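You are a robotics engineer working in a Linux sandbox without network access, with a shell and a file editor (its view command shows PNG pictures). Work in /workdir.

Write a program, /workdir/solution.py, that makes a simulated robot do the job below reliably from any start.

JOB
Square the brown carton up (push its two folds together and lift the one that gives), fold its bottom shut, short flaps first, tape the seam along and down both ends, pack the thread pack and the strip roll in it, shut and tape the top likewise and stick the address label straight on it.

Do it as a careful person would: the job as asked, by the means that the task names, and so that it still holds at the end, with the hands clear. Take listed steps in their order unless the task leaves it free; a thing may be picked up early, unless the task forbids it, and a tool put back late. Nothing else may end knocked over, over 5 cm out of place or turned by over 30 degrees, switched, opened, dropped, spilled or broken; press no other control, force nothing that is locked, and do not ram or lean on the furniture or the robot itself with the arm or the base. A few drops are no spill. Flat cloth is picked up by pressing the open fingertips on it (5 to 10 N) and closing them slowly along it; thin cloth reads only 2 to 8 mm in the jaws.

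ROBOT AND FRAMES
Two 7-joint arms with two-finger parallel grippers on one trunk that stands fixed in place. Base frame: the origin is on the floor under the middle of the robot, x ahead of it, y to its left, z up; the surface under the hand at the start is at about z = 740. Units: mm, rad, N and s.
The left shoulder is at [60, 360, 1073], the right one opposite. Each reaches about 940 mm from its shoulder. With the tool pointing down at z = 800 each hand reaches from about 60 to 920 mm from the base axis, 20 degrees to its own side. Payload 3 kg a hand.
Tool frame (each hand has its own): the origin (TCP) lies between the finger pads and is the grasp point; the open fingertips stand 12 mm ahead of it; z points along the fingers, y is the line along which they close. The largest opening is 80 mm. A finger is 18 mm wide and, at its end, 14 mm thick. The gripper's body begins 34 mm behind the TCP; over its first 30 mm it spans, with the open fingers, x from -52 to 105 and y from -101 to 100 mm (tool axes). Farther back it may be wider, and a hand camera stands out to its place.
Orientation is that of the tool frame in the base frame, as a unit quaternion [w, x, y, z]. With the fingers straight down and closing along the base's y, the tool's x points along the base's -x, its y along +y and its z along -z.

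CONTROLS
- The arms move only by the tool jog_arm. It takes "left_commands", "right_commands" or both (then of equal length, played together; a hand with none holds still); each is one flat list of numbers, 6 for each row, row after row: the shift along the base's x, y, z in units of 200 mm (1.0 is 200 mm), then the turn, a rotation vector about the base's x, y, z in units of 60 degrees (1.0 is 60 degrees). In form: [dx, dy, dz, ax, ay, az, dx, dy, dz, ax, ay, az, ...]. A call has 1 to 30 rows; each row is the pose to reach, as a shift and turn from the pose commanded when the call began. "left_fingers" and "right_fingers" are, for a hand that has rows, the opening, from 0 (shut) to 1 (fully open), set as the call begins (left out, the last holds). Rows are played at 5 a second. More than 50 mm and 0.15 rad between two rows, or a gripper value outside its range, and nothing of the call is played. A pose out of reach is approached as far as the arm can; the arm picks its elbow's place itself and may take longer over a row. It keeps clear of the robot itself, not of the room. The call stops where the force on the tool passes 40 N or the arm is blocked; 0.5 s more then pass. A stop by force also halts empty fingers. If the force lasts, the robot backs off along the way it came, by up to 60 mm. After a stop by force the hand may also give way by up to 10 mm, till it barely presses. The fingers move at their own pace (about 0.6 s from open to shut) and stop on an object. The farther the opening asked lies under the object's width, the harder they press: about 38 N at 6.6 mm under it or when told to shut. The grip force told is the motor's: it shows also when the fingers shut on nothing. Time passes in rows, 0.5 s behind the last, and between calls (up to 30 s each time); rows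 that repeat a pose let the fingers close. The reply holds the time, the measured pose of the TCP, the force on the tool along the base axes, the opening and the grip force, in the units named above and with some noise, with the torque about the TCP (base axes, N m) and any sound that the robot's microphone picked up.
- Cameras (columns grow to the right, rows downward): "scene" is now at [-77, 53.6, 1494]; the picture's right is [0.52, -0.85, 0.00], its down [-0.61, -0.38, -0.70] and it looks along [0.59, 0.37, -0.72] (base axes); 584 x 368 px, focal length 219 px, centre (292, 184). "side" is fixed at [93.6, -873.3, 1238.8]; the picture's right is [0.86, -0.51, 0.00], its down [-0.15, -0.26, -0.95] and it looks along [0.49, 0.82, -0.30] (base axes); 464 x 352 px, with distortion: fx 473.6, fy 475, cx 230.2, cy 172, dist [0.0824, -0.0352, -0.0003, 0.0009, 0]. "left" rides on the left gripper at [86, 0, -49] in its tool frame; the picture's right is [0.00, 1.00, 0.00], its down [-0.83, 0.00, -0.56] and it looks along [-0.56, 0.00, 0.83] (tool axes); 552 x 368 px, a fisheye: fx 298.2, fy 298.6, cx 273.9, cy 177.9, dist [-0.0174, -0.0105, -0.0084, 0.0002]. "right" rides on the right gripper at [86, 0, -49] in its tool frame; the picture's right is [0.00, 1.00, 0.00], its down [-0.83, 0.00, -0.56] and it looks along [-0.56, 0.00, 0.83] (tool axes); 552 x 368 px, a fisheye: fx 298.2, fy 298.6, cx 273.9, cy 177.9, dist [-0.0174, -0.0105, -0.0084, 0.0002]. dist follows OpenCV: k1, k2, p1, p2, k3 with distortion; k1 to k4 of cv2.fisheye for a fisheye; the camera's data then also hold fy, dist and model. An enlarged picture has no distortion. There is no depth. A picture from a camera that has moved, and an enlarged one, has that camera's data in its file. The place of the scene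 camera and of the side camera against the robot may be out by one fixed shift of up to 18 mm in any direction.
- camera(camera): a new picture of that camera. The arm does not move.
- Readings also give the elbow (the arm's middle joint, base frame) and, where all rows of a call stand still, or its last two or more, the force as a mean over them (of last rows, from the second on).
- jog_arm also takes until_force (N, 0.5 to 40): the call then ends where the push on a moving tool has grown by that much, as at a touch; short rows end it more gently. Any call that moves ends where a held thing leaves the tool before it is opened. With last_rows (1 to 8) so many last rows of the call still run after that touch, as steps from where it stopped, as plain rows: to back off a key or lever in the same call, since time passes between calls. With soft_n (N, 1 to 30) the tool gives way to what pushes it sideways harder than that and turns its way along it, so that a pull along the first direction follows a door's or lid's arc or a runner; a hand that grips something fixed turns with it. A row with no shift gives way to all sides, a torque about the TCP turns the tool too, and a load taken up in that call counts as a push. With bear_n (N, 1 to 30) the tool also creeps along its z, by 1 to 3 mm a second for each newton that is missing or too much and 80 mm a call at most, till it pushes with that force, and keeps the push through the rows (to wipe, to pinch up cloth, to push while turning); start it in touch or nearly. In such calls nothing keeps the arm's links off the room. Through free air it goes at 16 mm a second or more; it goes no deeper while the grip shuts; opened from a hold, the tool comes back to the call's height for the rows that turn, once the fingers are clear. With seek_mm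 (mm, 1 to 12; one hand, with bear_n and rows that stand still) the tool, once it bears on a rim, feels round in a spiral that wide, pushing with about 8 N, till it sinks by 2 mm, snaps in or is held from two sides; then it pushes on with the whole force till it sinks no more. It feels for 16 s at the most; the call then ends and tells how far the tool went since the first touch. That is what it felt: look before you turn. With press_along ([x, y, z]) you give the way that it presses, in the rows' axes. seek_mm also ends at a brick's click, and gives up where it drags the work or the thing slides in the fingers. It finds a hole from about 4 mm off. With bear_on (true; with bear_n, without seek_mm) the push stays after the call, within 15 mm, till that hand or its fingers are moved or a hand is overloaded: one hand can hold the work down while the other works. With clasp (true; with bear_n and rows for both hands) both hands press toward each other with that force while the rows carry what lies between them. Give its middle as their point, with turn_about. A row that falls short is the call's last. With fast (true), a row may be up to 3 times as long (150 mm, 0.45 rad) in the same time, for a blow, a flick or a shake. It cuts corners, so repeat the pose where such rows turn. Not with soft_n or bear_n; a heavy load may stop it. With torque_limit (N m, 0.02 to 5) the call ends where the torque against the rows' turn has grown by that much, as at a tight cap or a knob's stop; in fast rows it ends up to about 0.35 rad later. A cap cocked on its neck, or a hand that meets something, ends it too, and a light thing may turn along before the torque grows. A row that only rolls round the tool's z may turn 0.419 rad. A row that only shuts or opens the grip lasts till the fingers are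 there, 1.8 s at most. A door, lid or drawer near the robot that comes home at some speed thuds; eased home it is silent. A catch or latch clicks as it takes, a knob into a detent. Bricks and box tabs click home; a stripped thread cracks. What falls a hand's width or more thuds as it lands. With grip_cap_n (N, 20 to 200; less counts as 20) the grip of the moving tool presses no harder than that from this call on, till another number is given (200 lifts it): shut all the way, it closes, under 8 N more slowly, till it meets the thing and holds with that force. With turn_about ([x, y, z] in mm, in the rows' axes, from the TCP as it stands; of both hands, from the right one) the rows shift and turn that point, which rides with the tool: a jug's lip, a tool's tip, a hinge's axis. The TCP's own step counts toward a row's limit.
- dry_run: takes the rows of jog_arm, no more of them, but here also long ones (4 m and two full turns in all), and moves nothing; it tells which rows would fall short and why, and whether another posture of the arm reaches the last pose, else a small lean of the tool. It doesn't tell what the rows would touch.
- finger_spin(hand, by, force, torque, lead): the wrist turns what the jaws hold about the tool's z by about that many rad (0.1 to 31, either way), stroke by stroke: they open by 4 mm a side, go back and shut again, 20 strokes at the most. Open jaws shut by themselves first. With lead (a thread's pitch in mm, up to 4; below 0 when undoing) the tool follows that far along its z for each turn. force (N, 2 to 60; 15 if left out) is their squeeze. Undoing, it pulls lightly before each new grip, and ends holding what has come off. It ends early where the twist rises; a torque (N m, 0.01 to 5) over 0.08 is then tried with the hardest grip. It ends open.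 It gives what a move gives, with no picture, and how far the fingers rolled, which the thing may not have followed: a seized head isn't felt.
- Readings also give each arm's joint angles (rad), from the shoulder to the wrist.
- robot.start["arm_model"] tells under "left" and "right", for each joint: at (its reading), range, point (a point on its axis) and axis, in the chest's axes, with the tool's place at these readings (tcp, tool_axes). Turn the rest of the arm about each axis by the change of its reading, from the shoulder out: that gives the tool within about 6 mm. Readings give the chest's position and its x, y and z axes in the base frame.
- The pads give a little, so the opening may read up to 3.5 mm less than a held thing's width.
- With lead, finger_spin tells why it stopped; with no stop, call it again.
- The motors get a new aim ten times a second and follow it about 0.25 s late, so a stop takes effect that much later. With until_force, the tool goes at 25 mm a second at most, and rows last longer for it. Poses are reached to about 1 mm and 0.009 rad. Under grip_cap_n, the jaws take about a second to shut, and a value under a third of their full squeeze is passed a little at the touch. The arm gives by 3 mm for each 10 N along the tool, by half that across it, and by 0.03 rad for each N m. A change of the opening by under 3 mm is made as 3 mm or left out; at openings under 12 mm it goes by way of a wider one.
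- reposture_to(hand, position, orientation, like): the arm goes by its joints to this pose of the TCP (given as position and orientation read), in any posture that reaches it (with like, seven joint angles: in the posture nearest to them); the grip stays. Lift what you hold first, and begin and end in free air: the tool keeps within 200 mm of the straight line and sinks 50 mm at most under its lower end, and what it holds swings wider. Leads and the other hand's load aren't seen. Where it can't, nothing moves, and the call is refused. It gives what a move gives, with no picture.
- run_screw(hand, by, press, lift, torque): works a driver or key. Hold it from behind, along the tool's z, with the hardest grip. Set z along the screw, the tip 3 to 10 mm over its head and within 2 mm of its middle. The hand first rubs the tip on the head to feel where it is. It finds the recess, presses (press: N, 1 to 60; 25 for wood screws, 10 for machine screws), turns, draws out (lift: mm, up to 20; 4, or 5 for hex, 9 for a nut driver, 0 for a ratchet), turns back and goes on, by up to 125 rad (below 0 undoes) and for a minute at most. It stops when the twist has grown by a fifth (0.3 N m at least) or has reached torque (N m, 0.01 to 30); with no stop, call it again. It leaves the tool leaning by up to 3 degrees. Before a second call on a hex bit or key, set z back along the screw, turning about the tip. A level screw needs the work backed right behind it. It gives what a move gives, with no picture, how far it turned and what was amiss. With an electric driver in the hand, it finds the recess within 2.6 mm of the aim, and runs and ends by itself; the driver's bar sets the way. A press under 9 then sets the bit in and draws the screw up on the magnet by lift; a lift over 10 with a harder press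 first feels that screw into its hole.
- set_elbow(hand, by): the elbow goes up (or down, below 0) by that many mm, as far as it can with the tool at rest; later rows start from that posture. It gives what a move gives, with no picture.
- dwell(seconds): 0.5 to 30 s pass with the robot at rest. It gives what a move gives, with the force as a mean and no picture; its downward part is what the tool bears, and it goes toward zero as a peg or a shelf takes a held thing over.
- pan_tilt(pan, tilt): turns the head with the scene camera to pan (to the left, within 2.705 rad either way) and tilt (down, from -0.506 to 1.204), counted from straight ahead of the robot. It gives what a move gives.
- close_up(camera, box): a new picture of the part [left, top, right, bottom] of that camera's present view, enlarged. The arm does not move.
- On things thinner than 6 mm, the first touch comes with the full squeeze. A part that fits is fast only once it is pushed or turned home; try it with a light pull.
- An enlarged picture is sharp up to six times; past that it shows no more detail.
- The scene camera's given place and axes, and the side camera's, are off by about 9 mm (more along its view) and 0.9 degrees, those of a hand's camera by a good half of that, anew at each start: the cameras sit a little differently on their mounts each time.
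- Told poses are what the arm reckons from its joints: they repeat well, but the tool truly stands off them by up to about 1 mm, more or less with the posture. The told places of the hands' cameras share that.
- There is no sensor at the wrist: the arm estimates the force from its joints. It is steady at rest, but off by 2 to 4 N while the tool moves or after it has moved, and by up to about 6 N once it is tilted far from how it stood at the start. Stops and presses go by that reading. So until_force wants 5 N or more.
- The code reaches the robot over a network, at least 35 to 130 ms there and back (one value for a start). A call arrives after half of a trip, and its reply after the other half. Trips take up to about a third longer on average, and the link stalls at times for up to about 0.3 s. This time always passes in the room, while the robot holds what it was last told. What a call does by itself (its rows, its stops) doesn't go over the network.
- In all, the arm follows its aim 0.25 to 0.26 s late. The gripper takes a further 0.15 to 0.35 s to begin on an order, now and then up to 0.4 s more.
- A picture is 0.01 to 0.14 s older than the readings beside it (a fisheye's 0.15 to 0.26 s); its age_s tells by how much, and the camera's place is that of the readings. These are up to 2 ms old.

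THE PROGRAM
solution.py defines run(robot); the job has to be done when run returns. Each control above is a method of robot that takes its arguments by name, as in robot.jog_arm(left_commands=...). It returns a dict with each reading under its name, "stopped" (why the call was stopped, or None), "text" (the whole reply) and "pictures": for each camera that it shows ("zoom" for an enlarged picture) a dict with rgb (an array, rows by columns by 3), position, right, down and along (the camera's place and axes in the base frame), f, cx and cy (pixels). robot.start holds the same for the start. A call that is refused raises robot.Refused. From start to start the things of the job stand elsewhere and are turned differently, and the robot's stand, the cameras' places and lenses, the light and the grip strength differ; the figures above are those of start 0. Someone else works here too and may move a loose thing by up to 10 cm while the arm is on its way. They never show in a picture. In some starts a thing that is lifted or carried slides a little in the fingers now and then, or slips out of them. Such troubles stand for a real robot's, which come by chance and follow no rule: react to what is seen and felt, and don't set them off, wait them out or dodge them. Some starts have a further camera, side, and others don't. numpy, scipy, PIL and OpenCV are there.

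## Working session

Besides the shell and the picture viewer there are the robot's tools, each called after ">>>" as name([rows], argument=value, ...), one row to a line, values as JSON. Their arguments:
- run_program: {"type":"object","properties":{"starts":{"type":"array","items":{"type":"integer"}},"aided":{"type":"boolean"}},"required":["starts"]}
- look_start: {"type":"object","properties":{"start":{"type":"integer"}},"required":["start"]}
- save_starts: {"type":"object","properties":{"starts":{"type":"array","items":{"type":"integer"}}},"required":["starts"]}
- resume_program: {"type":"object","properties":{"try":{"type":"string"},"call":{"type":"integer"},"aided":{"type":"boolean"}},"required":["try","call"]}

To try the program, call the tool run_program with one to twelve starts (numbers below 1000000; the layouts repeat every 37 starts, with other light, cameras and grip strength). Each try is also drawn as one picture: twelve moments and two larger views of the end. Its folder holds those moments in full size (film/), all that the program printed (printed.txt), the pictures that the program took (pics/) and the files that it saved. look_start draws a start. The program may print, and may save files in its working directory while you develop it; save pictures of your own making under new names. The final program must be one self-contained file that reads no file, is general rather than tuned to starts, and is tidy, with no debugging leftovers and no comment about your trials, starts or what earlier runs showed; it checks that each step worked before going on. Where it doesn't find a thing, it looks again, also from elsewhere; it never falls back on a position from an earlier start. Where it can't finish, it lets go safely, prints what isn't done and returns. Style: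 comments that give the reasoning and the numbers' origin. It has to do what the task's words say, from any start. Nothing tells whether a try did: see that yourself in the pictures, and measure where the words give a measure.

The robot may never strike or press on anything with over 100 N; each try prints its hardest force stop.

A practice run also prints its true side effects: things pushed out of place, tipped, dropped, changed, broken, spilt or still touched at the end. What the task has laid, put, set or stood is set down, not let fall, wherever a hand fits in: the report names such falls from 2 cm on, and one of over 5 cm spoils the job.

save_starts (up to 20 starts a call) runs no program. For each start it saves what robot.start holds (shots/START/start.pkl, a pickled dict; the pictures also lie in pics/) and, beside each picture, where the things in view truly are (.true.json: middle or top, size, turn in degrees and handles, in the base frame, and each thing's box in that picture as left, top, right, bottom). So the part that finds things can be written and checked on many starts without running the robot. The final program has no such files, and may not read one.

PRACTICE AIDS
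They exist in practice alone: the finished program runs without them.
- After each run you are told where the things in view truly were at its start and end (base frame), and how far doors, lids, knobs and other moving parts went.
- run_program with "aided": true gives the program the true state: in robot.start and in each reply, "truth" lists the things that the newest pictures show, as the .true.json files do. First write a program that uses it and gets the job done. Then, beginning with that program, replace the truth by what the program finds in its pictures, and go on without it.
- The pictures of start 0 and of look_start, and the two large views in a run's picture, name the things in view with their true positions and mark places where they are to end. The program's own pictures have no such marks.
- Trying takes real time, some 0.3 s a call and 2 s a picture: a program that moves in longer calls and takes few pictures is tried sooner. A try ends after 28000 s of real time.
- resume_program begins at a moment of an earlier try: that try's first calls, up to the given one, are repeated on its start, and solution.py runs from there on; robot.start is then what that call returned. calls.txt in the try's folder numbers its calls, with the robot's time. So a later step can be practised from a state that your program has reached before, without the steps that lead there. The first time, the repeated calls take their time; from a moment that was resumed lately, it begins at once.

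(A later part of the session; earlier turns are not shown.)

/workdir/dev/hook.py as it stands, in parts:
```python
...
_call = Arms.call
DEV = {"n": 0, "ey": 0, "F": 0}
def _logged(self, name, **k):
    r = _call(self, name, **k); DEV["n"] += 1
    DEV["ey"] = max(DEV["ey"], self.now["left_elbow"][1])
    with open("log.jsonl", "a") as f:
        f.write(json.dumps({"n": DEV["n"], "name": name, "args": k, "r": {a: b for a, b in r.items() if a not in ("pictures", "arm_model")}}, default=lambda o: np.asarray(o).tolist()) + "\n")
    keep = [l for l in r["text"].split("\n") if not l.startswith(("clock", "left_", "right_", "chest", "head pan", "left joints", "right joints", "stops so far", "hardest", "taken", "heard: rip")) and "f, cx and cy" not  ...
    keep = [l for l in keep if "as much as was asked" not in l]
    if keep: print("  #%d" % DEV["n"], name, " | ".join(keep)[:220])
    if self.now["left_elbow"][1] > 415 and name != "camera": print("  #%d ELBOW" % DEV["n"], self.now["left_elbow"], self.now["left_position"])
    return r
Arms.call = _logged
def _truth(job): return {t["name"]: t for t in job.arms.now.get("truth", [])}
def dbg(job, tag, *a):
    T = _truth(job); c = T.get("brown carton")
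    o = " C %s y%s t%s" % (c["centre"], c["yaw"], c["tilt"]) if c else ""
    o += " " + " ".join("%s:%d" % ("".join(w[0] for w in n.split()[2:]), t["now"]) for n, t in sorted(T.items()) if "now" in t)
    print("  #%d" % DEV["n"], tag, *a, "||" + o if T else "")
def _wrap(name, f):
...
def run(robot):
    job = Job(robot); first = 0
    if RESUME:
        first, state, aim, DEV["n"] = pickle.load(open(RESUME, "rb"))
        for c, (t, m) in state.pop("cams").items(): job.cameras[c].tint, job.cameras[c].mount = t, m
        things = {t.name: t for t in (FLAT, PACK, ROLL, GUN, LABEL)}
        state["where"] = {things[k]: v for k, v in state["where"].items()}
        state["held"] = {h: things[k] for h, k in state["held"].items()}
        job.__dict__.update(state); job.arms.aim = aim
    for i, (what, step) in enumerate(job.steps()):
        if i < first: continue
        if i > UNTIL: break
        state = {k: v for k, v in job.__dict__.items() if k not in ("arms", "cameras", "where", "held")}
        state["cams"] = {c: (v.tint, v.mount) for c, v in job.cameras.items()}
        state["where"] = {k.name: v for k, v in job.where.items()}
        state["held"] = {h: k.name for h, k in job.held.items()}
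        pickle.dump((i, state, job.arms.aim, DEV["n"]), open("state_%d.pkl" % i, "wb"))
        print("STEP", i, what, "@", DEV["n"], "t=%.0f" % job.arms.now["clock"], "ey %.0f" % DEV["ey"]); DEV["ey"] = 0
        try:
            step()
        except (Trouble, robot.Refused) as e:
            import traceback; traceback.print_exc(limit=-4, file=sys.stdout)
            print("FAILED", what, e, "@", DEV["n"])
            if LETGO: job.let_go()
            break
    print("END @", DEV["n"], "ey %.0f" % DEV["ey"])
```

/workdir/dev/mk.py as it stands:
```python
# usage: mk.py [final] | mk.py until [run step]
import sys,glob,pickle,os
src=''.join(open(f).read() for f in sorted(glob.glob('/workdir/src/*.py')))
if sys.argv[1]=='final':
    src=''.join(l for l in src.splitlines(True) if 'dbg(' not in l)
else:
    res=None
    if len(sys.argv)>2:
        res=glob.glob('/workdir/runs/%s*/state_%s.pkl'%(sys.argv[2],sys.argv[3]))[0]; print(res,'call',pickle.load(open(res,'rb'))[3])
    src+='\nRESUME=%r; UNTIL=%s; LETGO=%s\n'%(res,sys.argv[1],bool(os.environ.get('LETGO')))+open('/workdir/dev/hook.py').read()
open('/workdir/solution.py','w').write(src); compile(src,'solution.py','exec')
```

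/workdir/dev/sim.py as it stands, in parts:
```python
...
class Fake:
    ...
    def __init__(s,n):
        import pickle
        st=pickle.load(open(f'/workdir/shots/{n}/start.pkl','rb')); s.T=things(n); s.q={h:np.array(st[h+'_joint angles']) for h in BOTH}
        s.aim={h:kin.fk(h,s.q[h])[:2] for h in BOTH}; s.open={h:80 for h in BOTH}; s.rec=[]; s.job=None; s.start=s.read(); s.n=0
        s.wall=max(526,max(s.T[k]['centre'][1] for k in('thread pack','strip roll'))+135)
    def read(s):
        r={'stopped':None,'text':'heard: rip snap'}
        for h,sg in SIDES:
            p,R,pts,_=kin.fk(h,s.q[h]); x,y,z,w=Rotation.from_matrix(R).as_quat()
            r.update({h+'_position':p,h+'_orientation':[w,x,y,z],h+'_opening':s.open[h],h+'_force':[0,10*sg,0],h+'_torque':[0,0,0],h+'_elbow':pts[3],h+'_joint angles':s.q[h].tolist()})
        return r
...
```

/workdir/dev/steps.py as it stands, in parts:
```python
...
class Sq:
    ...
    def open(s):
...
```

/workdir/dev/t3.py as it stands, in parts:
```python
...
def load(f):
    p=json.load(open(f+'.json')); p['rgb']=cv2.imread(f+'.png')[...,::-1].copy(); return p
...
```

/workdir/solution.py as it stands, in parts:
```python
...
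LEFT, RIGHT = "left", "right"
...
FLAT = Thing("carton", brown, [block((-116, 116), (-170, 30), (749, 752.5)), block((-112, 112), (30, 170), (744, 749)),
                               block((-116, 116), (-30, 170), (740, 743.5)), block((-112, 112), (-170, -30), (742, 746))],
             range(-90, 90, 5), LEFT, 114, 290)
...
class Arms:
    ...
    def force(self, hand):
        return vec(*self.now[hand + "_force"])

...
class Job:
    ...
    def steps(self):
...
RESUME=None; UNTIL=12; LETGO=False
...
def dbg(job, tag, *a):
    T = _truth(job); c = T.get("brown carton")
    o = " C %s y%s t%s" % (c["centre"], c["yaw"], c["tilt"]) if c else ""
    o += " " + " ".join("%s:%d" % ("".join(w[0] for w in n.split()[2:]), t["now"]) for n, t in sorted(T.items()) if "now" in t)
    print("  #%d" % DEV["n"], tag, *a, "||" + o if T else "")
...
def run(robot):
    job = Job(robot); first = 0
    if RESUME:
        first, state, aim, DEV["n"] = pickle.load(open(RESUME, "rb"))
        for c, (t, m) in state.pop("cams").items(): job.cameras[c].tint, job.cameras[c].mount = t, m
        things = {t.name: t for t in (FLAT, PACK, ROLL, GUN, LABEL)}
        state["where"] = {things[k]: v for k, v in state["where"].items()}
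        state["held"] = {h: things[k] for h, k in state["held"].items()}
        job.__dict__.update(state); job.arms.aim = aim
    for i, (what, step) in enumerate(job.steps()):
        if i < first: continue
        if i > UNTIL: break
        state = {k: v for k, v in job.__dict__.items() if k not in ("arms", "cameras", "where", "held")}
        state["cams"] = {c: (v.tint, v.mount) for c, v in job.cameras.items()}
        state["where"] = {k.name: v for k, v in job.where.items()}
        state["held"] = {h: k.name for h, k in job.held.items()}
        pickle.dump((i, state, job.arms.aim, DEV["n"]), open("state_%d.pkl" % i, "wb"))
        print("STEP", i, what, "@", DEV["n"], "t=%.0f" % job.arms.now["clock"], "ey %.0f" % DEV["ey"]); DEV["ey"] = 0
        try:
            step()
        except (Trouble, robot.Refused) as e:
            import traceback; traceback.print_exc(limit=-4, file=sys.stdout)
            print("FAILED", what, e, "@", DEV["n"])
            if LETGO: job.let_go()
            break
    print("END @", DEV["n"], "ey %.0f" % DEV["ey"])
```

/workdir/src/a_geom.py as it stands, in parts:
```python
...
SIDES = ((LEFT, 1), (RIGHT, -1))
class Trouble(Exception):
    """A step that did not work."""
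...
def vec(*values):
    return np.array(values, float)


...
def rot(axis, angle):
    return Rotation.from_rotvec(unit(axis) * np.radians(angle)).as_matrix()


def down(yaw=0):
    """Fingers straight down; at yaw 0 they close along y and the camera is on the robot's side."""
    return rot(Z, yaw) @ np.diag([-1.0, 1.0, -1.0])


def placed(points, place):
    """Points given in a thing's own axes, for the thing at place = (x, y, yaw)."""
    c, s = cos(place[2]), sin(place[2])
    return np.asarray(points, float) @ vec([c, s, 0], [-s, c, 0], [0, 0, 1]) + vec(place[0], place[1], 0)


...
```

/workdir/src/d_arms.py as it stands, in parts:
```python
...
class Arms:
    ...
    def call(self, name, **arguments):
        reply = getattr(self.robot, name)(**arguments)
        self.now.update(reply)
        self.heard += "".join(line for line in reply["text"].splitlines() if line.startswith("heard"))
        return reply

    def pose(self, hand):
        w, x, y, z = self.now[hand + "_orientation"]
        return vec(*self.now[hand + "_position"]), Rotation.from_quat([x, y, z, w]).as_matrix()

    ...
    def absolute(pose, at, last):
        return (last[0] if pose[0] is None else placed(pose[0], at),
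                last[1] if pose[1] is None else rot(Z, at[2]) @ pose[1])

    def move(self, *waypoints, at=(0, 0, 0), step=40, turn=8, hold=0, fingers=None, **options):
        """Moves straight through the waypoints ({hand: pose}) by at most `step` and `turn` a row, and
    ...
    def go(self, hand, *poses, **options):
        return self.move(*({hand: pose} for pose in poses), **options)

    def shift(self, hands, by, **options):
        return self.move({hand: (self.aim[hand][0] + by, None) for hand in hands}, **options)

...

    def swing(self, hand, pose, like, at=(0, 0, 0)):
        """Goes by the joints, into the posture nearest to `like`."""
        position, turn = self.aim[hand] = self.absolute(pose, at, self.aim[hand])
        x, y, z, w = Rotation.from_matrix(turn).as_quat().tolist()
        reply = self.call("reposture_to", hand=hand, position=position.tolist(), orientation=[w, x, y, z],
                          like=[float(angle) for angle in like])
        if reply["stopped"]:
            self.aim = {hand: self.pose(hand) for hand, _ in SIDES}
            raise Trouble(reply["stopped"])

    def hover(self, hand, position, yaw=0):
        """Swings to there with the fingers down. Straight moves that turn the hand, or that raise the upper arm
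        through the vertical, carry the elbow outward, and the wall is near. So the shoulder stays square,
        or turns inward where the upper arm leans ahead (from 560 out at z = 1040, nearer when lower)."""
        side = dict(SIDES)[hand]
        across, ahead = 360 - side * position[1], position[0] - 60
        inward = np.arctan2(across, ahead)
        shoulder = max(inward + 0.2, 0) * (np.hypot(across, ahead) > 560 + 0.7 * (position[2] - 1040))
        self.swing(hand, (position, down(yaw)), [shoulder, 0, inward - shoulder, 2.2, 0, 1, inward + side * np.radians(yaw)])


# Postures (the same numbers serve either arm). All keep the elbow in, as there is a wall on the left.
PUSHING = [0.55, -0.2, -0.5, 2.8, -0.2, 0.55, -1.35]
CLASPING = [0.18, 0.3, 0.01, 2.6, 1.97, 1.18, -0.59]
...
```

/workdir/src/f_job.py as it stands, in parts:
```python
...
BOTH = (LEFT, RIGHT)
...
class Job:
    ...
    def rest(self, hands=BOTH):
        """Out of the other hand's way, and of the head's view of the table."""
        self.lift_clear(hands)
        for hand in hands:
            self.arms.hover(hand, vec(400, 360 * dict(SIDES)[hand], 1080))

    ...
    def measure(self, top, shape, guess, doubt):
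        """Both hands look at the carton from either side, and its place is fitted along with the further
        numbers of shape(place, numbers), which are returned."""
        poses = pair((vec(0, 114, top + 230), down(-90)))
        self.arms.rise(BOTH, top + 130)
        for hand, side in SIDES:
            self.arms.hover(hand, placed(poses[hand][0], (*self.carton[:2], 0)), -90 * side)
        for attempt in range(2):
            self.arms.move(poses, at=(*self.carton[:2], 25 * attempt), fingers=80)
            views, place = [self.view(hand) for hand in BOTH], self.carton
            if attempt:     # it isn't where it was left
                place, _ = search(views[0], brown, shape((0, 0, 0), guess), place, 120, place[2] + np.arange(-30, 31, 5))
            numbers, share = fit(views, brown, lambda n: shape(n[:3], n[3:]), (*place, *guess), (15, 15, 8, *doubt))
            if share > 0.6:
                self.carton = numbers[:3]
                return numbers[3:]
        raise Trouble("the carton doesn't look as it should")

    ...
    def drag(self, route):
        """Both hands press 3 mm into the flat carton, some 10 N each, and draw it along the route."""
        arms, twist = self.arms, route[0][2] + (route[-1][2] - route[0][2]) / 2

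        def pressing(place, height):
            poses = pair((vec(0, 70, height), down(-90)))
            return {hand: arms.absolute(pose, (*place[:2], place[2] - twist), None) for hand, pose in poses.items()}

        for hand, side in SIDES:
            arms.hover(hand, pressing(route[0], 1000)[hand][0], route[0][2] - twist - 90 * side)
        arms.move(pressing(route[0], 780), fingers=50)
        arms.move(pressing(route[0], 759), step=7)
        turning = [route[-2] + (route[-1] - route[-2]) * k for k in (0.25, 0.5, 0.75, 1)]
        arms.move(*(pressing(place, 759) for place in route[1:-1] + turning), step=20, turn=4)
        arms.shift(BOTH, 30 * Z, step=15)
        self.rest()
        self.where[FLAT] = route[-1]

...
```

```bash
cd /workdir; python3 - <<'E'
import json,numpy as np
L=[json.loads(l) for l in open('/workdir/runs/061_start15/log.jsonl')]
for l in L:
    if l['name']=='reposture_to' and (l['n']>60 or l['n']<35):
        h=l['args']['hand']; print(l['n'],h[0],np.round(l['args']['position']),np.round(l['args']['like'],2),np.round(l['r'][h+'_joint angles'],2),l['r'][h+'_elbow'])
print(L[-1]['n'],L[-1]['name']); 
E
tail -3 runs/061*/calls.txt
```

```text
2 l [ 400.  360. 1080.] [0.  0.  0.  2.2 0.  1.  0. ] [-0.02 -0.67  0.02  2.67  0.01  1.14 -0.01] [-72.1, 356.0, 1371.9]
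3 r [ 400. -360. 1080.] [0.  0.  0.  2.2 0.  1.  0. ] [-0.   -0.67  0.    2.67  0.    1.14  0.  ] [-72.1, -359.9, 1372.0]
10 l [ 464.  -33. 1042.] [ 0.97  0.   -0.2   2.2   0.    1.    0.77] [ 0.85  0.08 -0.08  2.05  0.    1.01  0.77] [135.0, 285.2, 1381.9]
15 l [ 450.  -31. 1042.] [0.   0.   0.79 2.2  0.   1.   0.79] [ 0.12  0.05  0.67  2.09 -0.04  1.    0.82] [135.0, 299.0, 1385.1]
18 l [ 491.   56. 1042.] [ 0.    0.    0.61  2.2   0.    1.   -0.26] [ 0.04 -0.04  0.57  2.18  0.03  0.99 -0.28] [116.0, 312.9, 1390.9]
21 l [ 584.   81. 1042.] [ 0.69  0.   -0.2   2.2   0.    1.   -1.26] [ 0.46  0.16  0.03  1.94 -0.01  1.04 -1.25] [177.9, 299.0, 1370.9]
24 l [ 400.  360. 1080.] [0.  0.  0.  2.2 0.  1.  0. ] [ 0.   -0.67 -0.    2.67  0.    1.14 -0.  ] [-72.0, 360.0, 1372.2]
26 r [ 450.  -31. 1042.] [0.  0.  0.7 2.2 0.  1.  0.7] [ 0.1  -0.09  0.59  2.24  0.06  0.98  0.66] [93.1, -309.8, 1394.0]
29 r [ 491. -119. 1042.] [ 0.    0.    0.51  2.2   0.    1.   -0.36] [ 0.08 -0.14  0.42  2.3   0.07  0.98 -0.41] [88.0, -324.0, 1396.0]
32 r [ 584. -144. 1042.] [ 0.59  0.   -0.2   2.2   0.    1.   -1.35] [ 0.44  0.08 -0.05  2.04  0.    1.02 -1.35] [159.8, -317.0, 1381.1]
63 l [444. 334. 980.] [0.   0.   0.07 2.2  0.   1.   0.07] [-0.48 -0.42  0.57  2.7   0.3   0.83 -0.17] [22.1, 290.1, 1389.9]
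67 l [476. 349. 978.] [ 0.    0.    0.03  2.2   0.    1.   -1.3 ] [ 0.01 -0.26  0.02  2.62  0.01  0.78 -1.31] [57.8, 358.2, 1400.1]
75 l [569. 396. 978.] [ 0.    0.   -0.07  2.2   0.    1.   -0.07] [-0.1   0.01  0.03  2.31 -0.    0.82 -0.07] [145.9, 366.0, 1388.1]
81 l [549. 396. 980.] [ 0.    0.   -0.07  2.2   0.    1.   -0.07] [-0.1  -0.05  0.03  2.38  0.    0.81 -0.08] [127.0, 365.1, 1393.0]
85 l [ 380.  250. 1230.] [0.   0.   0.33 2.2  0.   1.   0.33] [ 0.3  -0.69  0.02  2.3   0.01  1.53  0.31] [-72.1, 398.1, 1369.1]
88 l [527. 255. 980.] [0.   0.   0.22 2.2  0.   1.   0.22] [ 0.16 -0.08  0.06  2.42  0.    0.8   0.22] [116.1, 346.0, 1395.1]
92 l [562. 255. 978.] [ 0.    0.    0.21  2.2   0.    1.   -0.06] [ 0.16  0.02  0.05  2.31 -0.    0.82 -0.05] [147.0, 342.0, 1387.1]
100 l [716. 400. 978.] [ 0.14  0.   -0.2   2.2   0.    1.   -0.06] [-0.    0.42 -0.07  1.74  0.03  0.98 -0.08] [262.9, 365.9, 1328.0]
106 l [681. 400. 980.] [ 0.14  0.   -0.2   2.2   0.    1.   -0.06] [-0.    0.31 -0.07  1.9   0.02  0.93 -0.08] [235.0, 366.0, 1348.2]
110 l [ 452.  -33. 1042.] [0.   0.   0.79 2.2  0.   1.   0.79] [ 0.15  0.06  0.64  2.08 -0.04  1.01  0.82] [137.0, 298.1, 1384.1]
114 l [ 565.   37. 1000.] [ 0.77  0.   -0.2   2.2   0.    1.   -1.  ] [ 0.55  0.22  0.02  1.97  0.    0.95 -1.  ] [188.0, 280.2, 1362.9]
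114 reposture_to
112 151.1 s dwell
113 151.2 s camera
114 154.7 s reposture_to
```

```bash
cd /workdir; python3 - <<'E'
p='src/d_arms.py'; s=open(p).read()
a=s.index("    def swing("); b=s.index("    def hover(")
s=s[:a]+'''    def solve(self, hand, pose, like):
        """The joint angles for this pose that Newton's method reaches from those in `like`."""
        model, angles = self.now["arm_model"][hand], vec(*like)
        for _ in range(25):
            turn, origin, points, axes = np.eye(3), vec(*self.now["chest position"]), [], []
            for point, axis, change in zip(model["point"], model["axis"], angles - model["at"]):
                points.append(turn @ point + origin)
                axes.append(turn @ axis)
                spin = rot(axis, np.degrees(change))
                origin, turn = origin + turn @ (point - spin @ point), turn @ spin
            tcp = turn @ model["tcp"] + origin
            miss = np.r_[(pose[0] - tcp) / 1000, Rotation.from_matrix(pose[1] @ model["tool_axes"] @ turn.T).as_rotvec()]
            slopes = np.hstack([np.cross(axes, tcp - points) / 1000, axes]).T
            step = slopes.T @ np.linalg.solve(slopes @ slopes.T + 1e-4 * np.eye(6), miss)
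            angles = np.clip(angles + step / max(1, np.abs(step).max() / 0.4), *np.transpose(model["range"]))
        return angles.tolist()

    def swing(self, hand, pose, like, at=(0, 0, 0)):
        """Goes by the joints. The posture is given exactly, which leaves the arm no choice of elbow."""
        position, turn = pose = self.absolute(pose, at, self.aim[hand])
        x, y, z, w = Rotation.from_matrix(turn).as_quat().tolist()
        reply = self.call("reposture_to", hand=hand, position=position.tolist(), orientation=[w, x, y, z],
                          like=self.solve(hand, pose, like))
        self.aim[hand] = pose
        if reply["stopped"]:
            self.aim = {hand: self.pose(hand) for hand, _ in SIDES}
            raise Trouble(reply["stopped"])

'''+s[b:]
s=s.replace('''        self.swing(hand, (position, down(yaw)), [shoulder, 0, inward - shoulder, 2.2, 0, 1, inward + side * np.radians(yaw)])
''','''        try:
            self.swing(hand, (position, down(yaw)), [shoulder, 0, inward - shoulder, 2.2, 0, 1, inward + side * np.radians(yaw)])
        except self.robot.Refused:      # a swing needs more room beside the other arm than a straight move
            self.go(hand, (position, down(yaw)))
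''')
open(p,'w').write(s)
p='src/f_job.py'; s=open(p).read()
s=s.replace("arms.hover(hand, pressing(route[0], 1000)[hand][0], route[0][2] - twist - 90 * side)\n        arms.move(pressing(route[0], 780), fingers=50)",
"arms.hover(hand, pressing(route[0], 1000)[hand][0] + 80 * side * Y, route[0][2] - twist - 90 * side)\n        arms.move(pressing(route[0], 900), pressing(route[0], 780), fingers=50)")
s=s.replace("        arms.shift(BOTH, 30 * Z, step=15)\n        self.rest()","        arms.shift(BOTH, 30 * Z, step=15)\n        arms.move({hand: (arms.aim[hand][0] + vec(0, 60 * side, 70), None) for hand, side in SIDES})\n        self.rest()")
s=s.replace("placed(poses[hand][0], (*self.carton[:2], 0)), -90 * side)","placed(poses[hand][0] + 40 * side * Y, (*self.carton[:2], 0)), -90 * side)")
open(p,'w').write(s)
p='dev/sim.py'; s=open(p).read()
s=s.replace("s.start=s.read(); s.n=0","s.start=s.read(); s.start['arm_model']=st['arm_model']; s.start['chest position']=[0,0,1073.1]; s.n=0")
open(p,'w').write(s)
p='dev/hook.py'; s=open(p).read()
s=s.replace('''    job = Job(robot); first = 0
''','''    job = Job(robot); first = 0
    job.arms.now.setdefault("arm_model", pickle.load(open("/workdir/shots/0/start.pkl", "rb"))["arm_model"])
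''')
s=s.replace('''    if keep: print''','''    if name == "reposture_to" and np.abs(np.subtract(k["like"], r[k["hand"] + "_joint angles"])).max() > 0.25: print("  #%d POSTURE" % DEV["n"], k["hand"], np.round(k["like"], 2).tolist(), r[k["hand"] + "_joint angles"])
    if keep: print''').replace("    r = _call(self, name, **k); DEV[\"n\"] += 1","    try: r = _call(self, name, **k); DEV[\"n\"] += 1\n    except self.robot.Refused as e: print('  REFUSED after #%d' % DEV['n'], name, k.get('hand'), k.get('position'), e); raise")
s=s.replace('self.now["left_elbow"][1] > 415','self.now["left_elbow"][1] > 402')
s=s.replace('''    print("  #%d" % DEV["n"], tag,''','''    if tag == "survey": o = ""
    print("  #%d" % DEV["n"], tag,''')
s=s.replace('''    print("END @"''','''    print("-" * 3000 if QUIET else "", "END @"''')
open(p,'w').write(s)
p='dev/mk.py'; s=open(p).read()
s=s.replace("LETGO=%s\\n'%(res,sys.argv[1],bool(os.environ.get('LETGO')))","LETGO=%s; QUIET=False\\n'%(res,sys.argv[1],bool(os.environ.get('LETGO')))")
open(p,'w').write(s)
E
export OMP_NUM_THREADS=1; python3 dev/sim.py 12 15 22 29 2; python3 dev/mk.py 12
```

```text
0 clear/set_down lgap 5.00 address label #55 starts [15] 1 [ 0.11  0.59 -0.14  2.05  0.16  0.51 -0.15]
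5 tape/roll rmarg 0.05 4 #185 starts [15] 1 [ 1.1  -0.34  0.1   2.98  2.72  1.12 -0.85]
11 seal/tape rgap -3.38 leaflet #316 starts [15] 1 [ 0.64  0.84 -0.34  1.66  2.04  1.5   1.25]
11 tape/roll rgap -9.73 leaflet #317 starts [15] 1 [ 0.63  0.86 -0.33  1.64  2.04  1.5   1.31]
0 drag/rest~ wall 4.81 elbow #53 starts [29] 1 [ 0.45 -0.34 -0.28  2.72 -0.01  0.76 -0.43]
12 label wall 6.70 elbow #370 starts [29] 1 [-0.24  0.63  0.27  2.   -2.29  0.63  0.66]
```

>>> run_program(starts=[15], aided=true)

```text
start 15: the program ran to its end; ended at 226 s after 158 calls; force stops 1, the hardest at 47 N; side effects: none; picture: runs/062_start15/film.png
truly, at the start (base frame, mm): brown carton middle [565.0, 38.0, 742.0], turned -90.0 degrees; thread pack middle [479.0, 334.0, 765.0], turned -77.0 degrees; brown carton inside top [525.0, 38.0, 813.0], turned -90.0 degrees; strip roll middle [562.0, 255.0, 765.0], turned -103.0 degrees; address label middle [686.0, 255.0, 815.0], turned -78.0 degrees; brown carton back bottom flap middle [483.0, -102.0, 751.0], turned to 0.0 degrees (shut 90.0, open 0.0); brown carton back wall middle [565.0, -102.0, 751.0], turned to 178.0 degrees (shut 90.0, open 0.0); brown carton right bottom flap middle [487.0, -132.0, 744.0], turned to -0.0 degrees (shut 90.0, open 0.0); brown carton right wall middle [565.0, -132.0, 744.0], turned to 2.0 degrees (shut 90.0, open 0.0); brown carton back top flap middle [646.0, -102.0, 751.0], turned to 0.0 degrees (shut 90.0, open 0.0); brown carton right top flap middle [642.0, -132.0, 744.0], turned to -0.0 degrees (shut 90.0, open 0.0); brown carton front bottom flap middle [483.0, 38.0, 742.0], turned to 0.0 degrees (shut 90.0, open 0.0); carton leaflet middle [782.0, -50.0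, 873.0], turned -92.0 degrees; brown carton left bottom flap middle [487.0, 68.0, 748.0], turned to 0.0 degrees (shut 90.0, open 0.0); brown carton left wall middle [565.0, 68.0, 748.0], turned to 2.0 degrees (shut 90.0, open 0.0); brown carton front top flap middle [646.0, 38.0, 742.0], turned to 0.0 degrees (shut 90.0, open 0.0)
truly, at the end (base frame, mm): brown carton middle [453.0, 143.0, 742.0], turned -87.0 degrees; thread pack middle [564.0, 396.0, 765.0], turned -1.0 degrees; brown carton inside top [413.0, 141.0, 813.0], turned -87.0 degrees; strip roll middle [693.0, 393.0, 765.0], turned -88.0 degrees; address label middle [686.0, 255.0, 815.0], turned -78.0 degrees; brown carton left wall middle [451.0, 173.0, 748.0], turned to 2.0 degrees (shut 90.0, open 0.0); brown carton left top flap middle [529.0, 177.0, 748.0], turned to 0.1 degrees (shut 90.0, open 0.0); brown carton left bottom flap middle [374.0, 170.0, 748.0], turned to 0.1 degrees (shut 90.0, open 0.0); brown carton right wall middle [461.0, -27.0, 744.0], turned to 2.0 degrees (shut 90.0, open 0.0); brown carton front top flap middle [534.0, 147.0, 742.0], turned to 0.1 degrees (shut 90.0, open 0.0); brown carton back wall middle [459.0, 4.0, 751.0], turned to 178.0 degrees (shut 90.0, open 0.0); brown carton front bottom flap middle [371.0, 139.0, 742.0], turned to 0.1 degrees (shut 90.0, open 0.0); brown carton right bottom flap middle [383.0, -30.0, 744.0], turned to 0.1 degrees (shut 90.0, open 0.0); brown carton right top flap middle [538.0, -23.0, 744.0], turned to 0.1 degrees (shut 90.0, open 0.0); brown carton back bottom flap middle [378.0, 0.0, 750.0], turned to 0.4 degrees (shut 90.0, open 0.0); brown carton back top flap middle [540.0, 7.0, 750.0], turned to 0.3 degrees (shut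 90.0, open 0.0)
truly, parts that move: brown carton back bottom flap turns from 90 (shut) to 0 (open) degrees: 0 at the start, 0 to 0.4 on the way, 0.4 at the end; brown carton back wall turns from 90 (shut) to 0 (open) degrees: 178 at the start, 178 to 178 on the way, 178 at the end; brown carton right bottom flap turns from 90 (shut) to 0 (open) degrees: -0 at the start, -0.2 to 0.1 on the way, 0.1 at the end; brown carton right wall turns from 90 (shut) to 0 (open) degrees: 2 at the start, 2 to 2 on the way, 2 at the end; brown carton back top flap turns from 90 (shut) to 0 (open) degrees: 0 at the start, 0 to 0.3 on the way, 0.3 at the end; brown carton right top flap turns from 90 (shut) to 0 (open) degrees: -0 at the start, -0.2 to 0.1 on the way, 0.1 at the end; brown carton front bottom flap turns from 90 (shut) to 0 (open) degrees: 0 at the start, 0 to 0.1 on the way, 0.1 at the end; brown carton left bottom flap turns from 90 (shut) to 0 (open) degrees: 0 at the start, 0 to 0.1 on the way, 0.1 at the end
 [704. 258.  10.] 0.87136734 ||
  #13 spot carton [564.4 -31.4   0.1] share 0.47 
  #35 calibrate [565.8 -32.6   0.2  -1.4  -5.3  11.2  -0.3  -0.2  -0.4   1.5  -1.1  -5.8   0.2  -0.4  -0. ] share 0.77 || C [565.0, 38.0, 742.0] y-90.0 t0 bbf:0 bw:178 rbf:0 rw:2
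  #38 edge 0.0 wall 536.0 || bbf:0 bw:178 rbf:0 rw:2
  #42 spot tape gun [ 697.6 -388.6   -5.5] share 0.99 err [2.9 0.2 0.5]
  #47 spot address label [686.  255.5  13.2] share 0.65 err [-0.   0.5  1.2]
  #51 spot thread pack [479.4 334.  -76.2] share 1.00 err [0.4 0.  0.8]
  #55 spot strip roll [562.1 254.1  -5.3] share 1.00 err [ 0.1 -0.9  0. ]
  #59 spot carton [565.5 -33.1   0. ] share 0.81 
  #66 spot thread pack [479.6 334.1 -76.3] share 1.00 err [0.6 0.1 0.7]
  #70 spot thread pack [480.5 335.2 -76.7] share 0.86 err [1.5 1.2 0.3]
  #84 spot thread pack [564.6 396.4   0. ] share 0.98 err [0.6 0.4 1. ]
  #91 spot strip roll [562.  254.5   6.4] share 1.00 err [-0.  -0.5  0. ]
  #95 spot strip roll [560.3 255.8  10.7] share 0.97 err [-1.7  0.8  0. ]
  #109 spot strip roll [692.3 392.4   5.9] share 1.00 err [-0.7 -0.6  0. ]
  #113 spot carton [565.6 -33.2   0.1] share 0.81 
  #126 spot carton [454.1 103.6   2. ] share 0.83 
  #129 leaflet 712.0 [437.  60.   0.] || 
  #151 calibrate [454.1 105.3   2.   -2.1  -5.3  10.8  -0.3  -0.1  -0.2  -0.4  -3.3  -6.9  -0.2  -0.2   0.1] share 0.77 || C [451.0, 176.0, 742.0] y-88.0 t0 fbf:0 ftf:0 lbf:0 ltf:0 lw:2
STEP 1 square the carton up @ 151 t=209 ey 368
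  #156 squeeze [-1.6 25.7  3. ] [ -0.3 -26.    6.2] || C [450.0, 175.0, 742.0] y-88.0 t0 bbf:0 btf:0 bw:178 fbf:0 ftf:0 lbf:0 ltf:0 lw:2 rbf:0 rtf:0 rw:2
  #158 jog_arm stopped in row 14 (right hand): the force on the tool passed its limit at 47 N (the readings are from after the stop); the commanded pose is now the measured one
Traceback (most recent call last):
  File "solution.py", line 1351, in run
    step()
    ~~~~^^
  File "solution.py", line 932, in square_up
    arms.move(*rising, at=flat, hold=1)
    ~~~~~~~~~^^^^^^^^^^^^^^^^^^^^^^^^^^
  File "solution.py", line 365, in move
    raise Trouble(reply["stopped"])
<run_path>.Trouble: stopped in row 14 (right hand): the force on the tool passed its limit at 47 N (the readings are from after the stop); the commanded pose is now the measured one
FAILED square the carton up stopped in row 14 (right hand): the force on the tool passed its limit at 47 N (the readings are from after the stop); the commanded pose is now the measured one @ 158
 END @ 158 ey 391
```

```bash
cd /workdir; cat > dev/lg.py <<'E'
import sys,json,glob
L=[json.loads(l) for l in open(glob.glob(f'/workdir/runs/{sys.argv[1]}*')[0]+'/log.jsonl')]
for l in L:
    r=l['r']
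    if int(sys.argv[2])<=l['n']<=int(sys.argv[3]) and l['name'] not in('camera','dwell'):
        print(l['n'],l['name'][:3],*[ '%s %s F%s o%s'%(h[0].upper(),r[h+'_position'],r[h+'_force'],r[h+'_opening']) for h in('left','right') if h+'_commands' in l['args'] or l['args'].get('hand')==h],(r['stopped'] or '')[:60])
E
python3 dev/lg.py 062 154 158; cat runs/028_start5/solution.py | cut -c1-200 | head -40; head -30 runs/028_start5/printed.txt | cut -c1-200; grep -n "def open_up\|def sq\|def squeeze" -A22 dev/steps.py | cut -c1-200 | head -60
```

```text
154 jog L [446.5, 305.5, 799.6] F[-0.1, 0.1, 1.3] o55.6 R [461.4, -94.7, 799.9] F[0.6, -1.4, -0.4] o50.0 
155 jog L [447.2, 305.0, 760.6] F[1.4, 0.7, 1.2] o51.7 R [460.8, -94.5, 760.4] F[0.7, -0.7, 0.3] o50.0 
156 jog L [447.6, 283.0, 752.6] F[-1.6, 25.7, 3.0] o51.7 R [460.5, -73.2, 752.4] F[-0.3, -26.0, 6.2] o50.0 
157 jog R [460.7, -73.0, 765.3] F[1.8, -25.4, -0.9] o50.0 
158 jog L [450.4, 255.3, 756.9] F[1.4, -1.9, 0.4] o51.7 R [463.1, -87.1, 855.5] F[0.6, 0.0, -0.4] o50.0 stopped in row 14 (right hand): the force on the tool passed
import sys,time; sys.path.insert(0,'/workdir/dev')
from steps import *
def run(robot):
    g=Rig(robot); p,R=g.cmd['right']
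    def P(a,gap): return p+A(0,140*(cos(135)-cos(a)),140*(sin(a)-sin(135))+gap),R
    for hold in (0,30,60,120):
        for _ in range(hold//30): g.call('dwell',seconds=30)
        g.move(right=[P(a,np.interp(a,[90,100,115],[8,2,0])) for a in(130,120,110,100,90)],step=8,hold=1,log=False)
        g.move(right=(g.cmd['right'][0]+Z*15,None),log=False); T=tr(g)
        a0=T['brown carton right wall']['now']; c=T['brown carton']['centre']; print('hold',hold,'rest',a0)
        p[1]=c[1]+20.3
        g.move(right=P(a0,15),log=False); g.move(right=P(a0,-5),step=4,hold=1)
        g.move(right=[P(a,np.interp(a,[100,125],[-5,0])) for a in np.linspace(a0,134,12)],step=13,hold=1); T=tr(g)
        if T['brown carton right wall']['now']<120: break
   TRUTH C [490.0, -101.0, 742.0] yaw -90.0 tilt 0 | bbf:0 btf:0 bw:102 fbf:0 ftf:0 lbf:0 ltf:0 lw:77 rbf:0 rtf:0 rw:77
hold 0 rest 77.6
#5 55.8 r [ 498.6 -210.1  895.2] err [ 0.  -0.3  4.2] F [-2.  -2.7 11.3] op 49.6 ey -331.1 
#6 59.0 r [498.2 -82.9 859.5] err [-0.4 -0.5 -0.5] F [ 0.9 -0.9  3. ] op 50.1 ey -290.9 
   TRUTH C [490.0, -101.0, 742.0] yaw -90.0 tilt 0 | bbf:0 btf:0 bw:45 fbf:0 ftf:0 lbf:0 ltf:0 lw:134 rbf:0 rtf:0 rw:134
   TRUTH C [490.0, -102.0, 742.0] yaw -90.0 tilt 0 | bbf:0 btf:0 bw:89 fbf:0 ftf:0 lbf:0 ltf:0 lw:90 rbf:0 rtf:0 rw:90
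hold 30 rest 90.5
#13 97.7 r [ 498.7 -179.3  898.7] err [0.1 0.2 4.4] F [-2.2 -1.4 13.8] op 49.9 ey -324.9 
#14 101.0 r [498.4 -84.1 859.6] err [-0.2 -0.7 -0.4] F [ 0.4 -0.8  3.7] op 49.9 ey -291.8 
   TRUTH C [490.0, -102.0, 742.0] yaw -90.0 tilt 0 | bbf:0 btf:0 bw:46 fbf:0 ftf:0 lbf:0 ltf:0 lw:134 rbf:0 rtf:0 rw:134
   TRUTH C [490.0, -104.0, 742.0] yaw -90.0 tilt 0 | bbf:0 btf:0 bw:89 fbf:0 ftf:0 lbf:0 ltf:0 lw:90 rbf:0 rtf:0 rw:90
hold 60 rest 90.5
#22 170.3 r [ 498.4 -181.   898.6] err [-0.2  0.5  4.3] F [-1.5 -2.5 11.7] op 49.9 ey -325.0 
#23 173.5 r [498.1 -86.2 859.5] err [-0.5 -0.8 -0.5] F [-0.5  0.4  2.6] op 49.9 ey -292.0 
   TRUTH C [491.0, -104.0, 742.0] yaw -90.0 tilt 0 | bbf:0 btf:0 bw:46 fbf:0 ftf:0 lbf:0 ltf:0 lw:134 rbf:0 rtf:0 rw:134
   TRUTH C [490.0, -106.0, 742.0] yaw -90.0 tilt 0 | bbf:0 btf:0 bw:89 fbf:0 ftf:0 lbf:0 ltf:0 lw:90 rbf:0 rtf:0 rw:90
hold 120 rest 90.5
#33 304.1 r [ 498.4 -183.2  898.7] err [-0.2  0.3  4.4] F [-3.3  0.7 13.2] op 49.9 ey -324.8 
#34 307.4 r [497.9 -88.1 859.6] err [-0.7 -0.7 -0.4] F [ 1.2 -1.7  2.3] op 50.1 ey -292.9 
   TRUTH C [491.0, -105.0, 742.0] yaw -90.0 tilt 0 | bbf:0 btf:0 bw:46 fbf:0 ftf:0 lbf:0 ltf:0 lw:133 rbf:0 rtf:0 rw:133
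```

```bash
cd /workdir; cat > dev/ex.py <<'E'
# ex.py RUN STEP < body : build an experiment; body defines exp(job, arms)
import sys,glob,os
os.system('python3 /workdir/dev/mk.py 12 %s %s'%(sys.argv[1],sys.argv[2]))
s=open('/workdir/solution.py').read()
s=s.replace("    for i, (what, step) in enumerate(job.steps()):\n        if i < first","    if not KEEP: job.arms.aim = {h: job.arms.pose(h) for h in BOTH}\n    return exp(job, job.arms)\n    for i, (what, step) in enumerate(job.steps()):\n        if i < first")
s+='''
KEEP=False
def tr(job,*a):
    job.arms.call("camera",camera="scene"); dbg(job,*a,*["%s%s F%s"%(h[0],job.arms.pose(h)[0],job.arms.force(h)) for h in BOTH])
'''+sys.stdin.read()
open('/workdir/solution.py','w').write(s); compile(s,'s','exec')
E
python3 dev/ex.py 062 1 <<'E'
def exp(job,arms):
    flat=job.where[FLAT]
    def P(o,zl,zr): return {LEFT:(vec(0,168.5,zl),down(-90)),RIGHT:(vec(0,-o,zr),down(90))}
    tr(job,'start')
    for o,z in ((168.5,757),(168.5,762),(168.5,767.5),(168,775),(167.5,782),(165.5,782),(164,782),(163,790)):
        arms.move(P(o,752.5,z),at=flat,step=3,hold=1); tr(job,o,z)
E
python3 dev/lg.py 060 135 138
```

```text
/workdir/runs/062_start15/state_1.pkl call 151
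135 jog L [435.0, 329.8, 759.7] F[-1.7, -1.5, 0.5] o48.9 R [439.6, -70.2, 759.9] F[0.4, -0.4, 0.8] o50.0 
136 jog L [435.6, 307.3, 752.7] F[-2.0, 26.9, 2.6] o48.9 R [440.8, -48.7, 752.8] F[-0.4, -27.4, 4.8] o50.0 
137 jog R [440.0, -48.5, 765.9] F[-0.4, -25.6, 0.9] o50.0 
138 jog L [435.6, 290.7, 759.9] F[-0.7, 4.1, -0.1] o48.9 R [439.9, -51.7, 813.0] F[-0.1, -4.2, 0.7] o50.0 stopped in row 9 (left hand): the arm was blocked (forearm o
```

>>> resume_program(try="062_start15", call=156, aided=true)

```text
start 15: the program crashed; ended at 222 s after 2 calls; force stops 1, the hardest at 42 N; side effects: swap carton is still touched; swap carton right is still touched; swap carton back is still touched; swap carton left is still touched; picture: runs/063_start15/film.png
truly, at the start (base frame, mm): brown carton middle [565.0, 38.0, 742.0], turned -90.0 degrees; thread pack middle [479.0, 334.0, 765.0], turned -77.0 degrees; brown carton inside top [525.0, 38.0, 813.0], turned -90.0 degrees; strip roll middle [562.0, 255.0, 765.0], turned -103.0 degrees; address label middle [686.0, 255.0, 815.0], turned -78.0 degrees; brown carton back bottom flap middle [483.0, -102.0, 751.0], turned to 0.0 degrees (shut 90.0, open 0.0); brown carton back wall middle [565.0, -102.0, 751.0], turned to 178.0 degrees (shut 90.0, open 0.0); brown carton right bottom flap middle [487.0, -132.0, 744.0], turned to -0.0 degrees (shut 90.0, open 0.0); brown carton right wall middle [565.0, -132.0, 744.0], turned to 2.0 degrees (shut 90.0, open 0.0); brown carton back top flap middle [646.0, -102.0, 751.0], turned to 0.0 degrees (shut 90.0, open 0.0); brown carton right top flap middle [642.0, -132.0, 744.0], turned to -0.0 degrees (shut 90.0, open 0.0); brown carton front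 bottom flap middle [483.0, 38.0, 742.0], turned to 0.0 degrees (shut 90.0, open 0.0); carton leaflet middle [782.0, -50.0, 873.0], turned -92.0 degrees; brown carton left bottom flap middle [487.0, 68.0, 748.0], turned to 0.0 degrees (shut 90.0, open 0.0); brown carton left wall middle [565.0, 68.0, 748.0], turned to 2.0 degrees (shut 90.0, open 0.0); brown carton front top flap middle [646.0, 38.0, 742.0], turned to 0.0 degrees (shut 90.0, open 0.0)
truly, at the end (base frame, mm): brown carton middle [450.0, 175.0, 742.0], turned -88.0 degrees; thread pack middle [564.0, 396.0, 765.0], turned -1.0 degrees; brown carton inside top [411.0, 173.0, 814.0], turned -88.0 degrees; strip roll middle [693.0, 393.0, 765.0], turned -88.0 degrees; address label middle [686.0, 255.0, 815.0], turned -78.0 degrees; brown carton left wall middle [449.0, 205.0, 748.0], turned to 2.0 degrees (shut 90.0, open 0.0); brown carton right wall middle [457.0, 5.0, 744.0], turned to 2.0 degrees (shut 90.0, open 0.0); brown carton back wall middle [455.0, 35.0, 751.0], turned to 178.0 degrees (shut 90.0, open 0.0); brown carton left top flap middle [526.0, 208.0, 748.0], turned to 0.0 degrees (shut 90.0, open 0.0); brown carton right top flap middle [534.0, 8.0, 744.0], turned to -0.0 degrees (shut 90.0, open 0.0); brown carton left bottom flap middle [372.0, 202.0, 748.0], turned to 0.0 degrees (shut 90.0, open 0.0); brown carton right bottom flap middle [379.0, 2.0, 744.0], turned to 0.1 degrees (shut 90.0, open 0.0); brown carton back top flap middle [537.0, 38.0, 751.0], turned to -0.0 degrees (shut 90.0, open 0.0); brown carton front top flap middle [531.0, 178.0, 742.0], turned to 0.3 degrees (shut 90.0, open 0.0); brown carton back bottom flap middle [374.0, 32.0, 751.0], turned to 0.0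 degrees (shut 90.0, open 0.0); brown carton front bottom flap middle [369.0, 172.0, 742.0], turned to 0.2 degrees (shut 90.0, open 0.0)
truly, parts that move: brown carton back bottom flap turns from 90 (shut) to 0 (open) degrees: 0 at the start, 0 to 0 on the way, 0 at the end; brown carton back wall turns from 90 (shut) to 0 (open) degrees: 178 at the start, 178 to 178 on the way, 178 at the end; brown carton right bottom flap turns from 90 (shut) to 0 (open) degrees: -0 at the start, -0 to 0.1 on the way, 0.1 at the end; brown carton right wall turns from 90 (shut) to 0 (open) degrees: 2 at the start, 2 to 2 on the way, 2 at the end; brown carton back top flap turns from 90 (shut) to 0 (open) degrees: 0 at the start, 0 to 0 on the way, -0 at the end; brown carton right top flap turns from 90 (shut) to 0 (open) degrees: -0 at the start, -0 to -0 on the way, -0 at the end; brown carton front bottom flap turns from 90 (shut) to 0 (open) degrees: 0 at the start, 0 to 0.2 on the way, 0.2 at the end; brown carton left bottom flap turns from 90 (shut) to 0 (open) degrees: 0 at the start, 0 to 0 on the way, 0 at the end
  #152 start l[447.5 283.  752.5] F[-1.6 25.7  3. ] r[460.6 -73.2 752.6] F[ -0.3 -26.    6.2] || C [450.0, 175.0, 742.0] y-88.0 t0 bbf:0 btf:0 bw:178 fbf:0 ftf:0 lbf:0 ltf:0 lw:2 rbf:0 rtf:0 rw:2
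  #153 jog_arm stopped in row 4 (right hand): the force on the tool passed its limit at 42 N (the readings are from after the stop); the commanded pose is now the measured one
Traceback (most recent call last):
  File "solution.py", line 1342, in run
    return exp(job, job.arms)
  File "solution.py", line 1369, in exp
    arms.move(P(o,752.5,z),at=flat,step=3,hold=1); tr(job,o,z)
    ~~~~~~~~~^^^^^^^^^^^^^^^^^^^^^^^^^^^^^^^^^^^^
  File "solution.py", line 365, in move
    raise Trouble(reply["stopped"])
<run_path>.Trouble: stopped in row 4 (right hand): the force on the tool passed its limit at 42 N (the readings are from after the stop); the commanded pose is now the measured one
```

```bash
cd /workdir; python3 - <<'E'
p='dev/hook.py'; s=open(p).read()
s=s.replace('''def _truth(job)''','''def _keep_aims(name):
    old = getattr(Arms, name)
    def new(self, *a, **k):
        try: return old(self, *a, **k)
        finally: DEV.setdefault("aims", {})[DEV["n"]] = dict(self.aim); pickle.dump(DEV["aims"], open("aims.pkl", "wb"))
    setattr(Arms, name, new)
_keep_aims("move"); _keep_aims("swing")
def _truth(job)''',1)
open(p,'w').write(s)
p='dev/ex.py'; s=open(p).read()
s=s.replace("    if not KEEP: job.arms.aim = {h: job.arms.pose(h) for h in BOTH}\\n","    if CALL: A = pickle.load(open(RESUME.rsplit('/', 1)[0] + '/aims.pkl', 'rb')); job.arms.aim = A[max(n for n in A if n <= CALL)]; DEV['n'] = CALL\\n")
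s=s.replace("KEEP=False\n","CALL='''+(sys.argv[3] if len(sys.argv)>3 else '0')+'''\n")
open(p,'w').write(s)
E
python3 dev/ex.py 062 1 <<'E'
def exp(job,arms):
    flat=job.where[FLAT]
    def P(o,zl,zr): return {LEFT:(vec(0,168.5,zl),down(-90)),RIGHT:(vec(0,-o,zr),down(90))}
    arms.aim={h:arms.absolute(p,flat,None) for h,p in P(168.5,752.5,752.5).items()}
    for o,z in ((168.5,757),(168.5,762),(168.5,767.5),(168,775),(167.5,782),(165.5,782),(164,782),(163,790)):
        arms.move(P(o,752.5,z),at=flat,step=3,hold=1); tr(job,o,z)
E
```

```text
/workdir/runs/062_start15/state_1.pkl call 151
```

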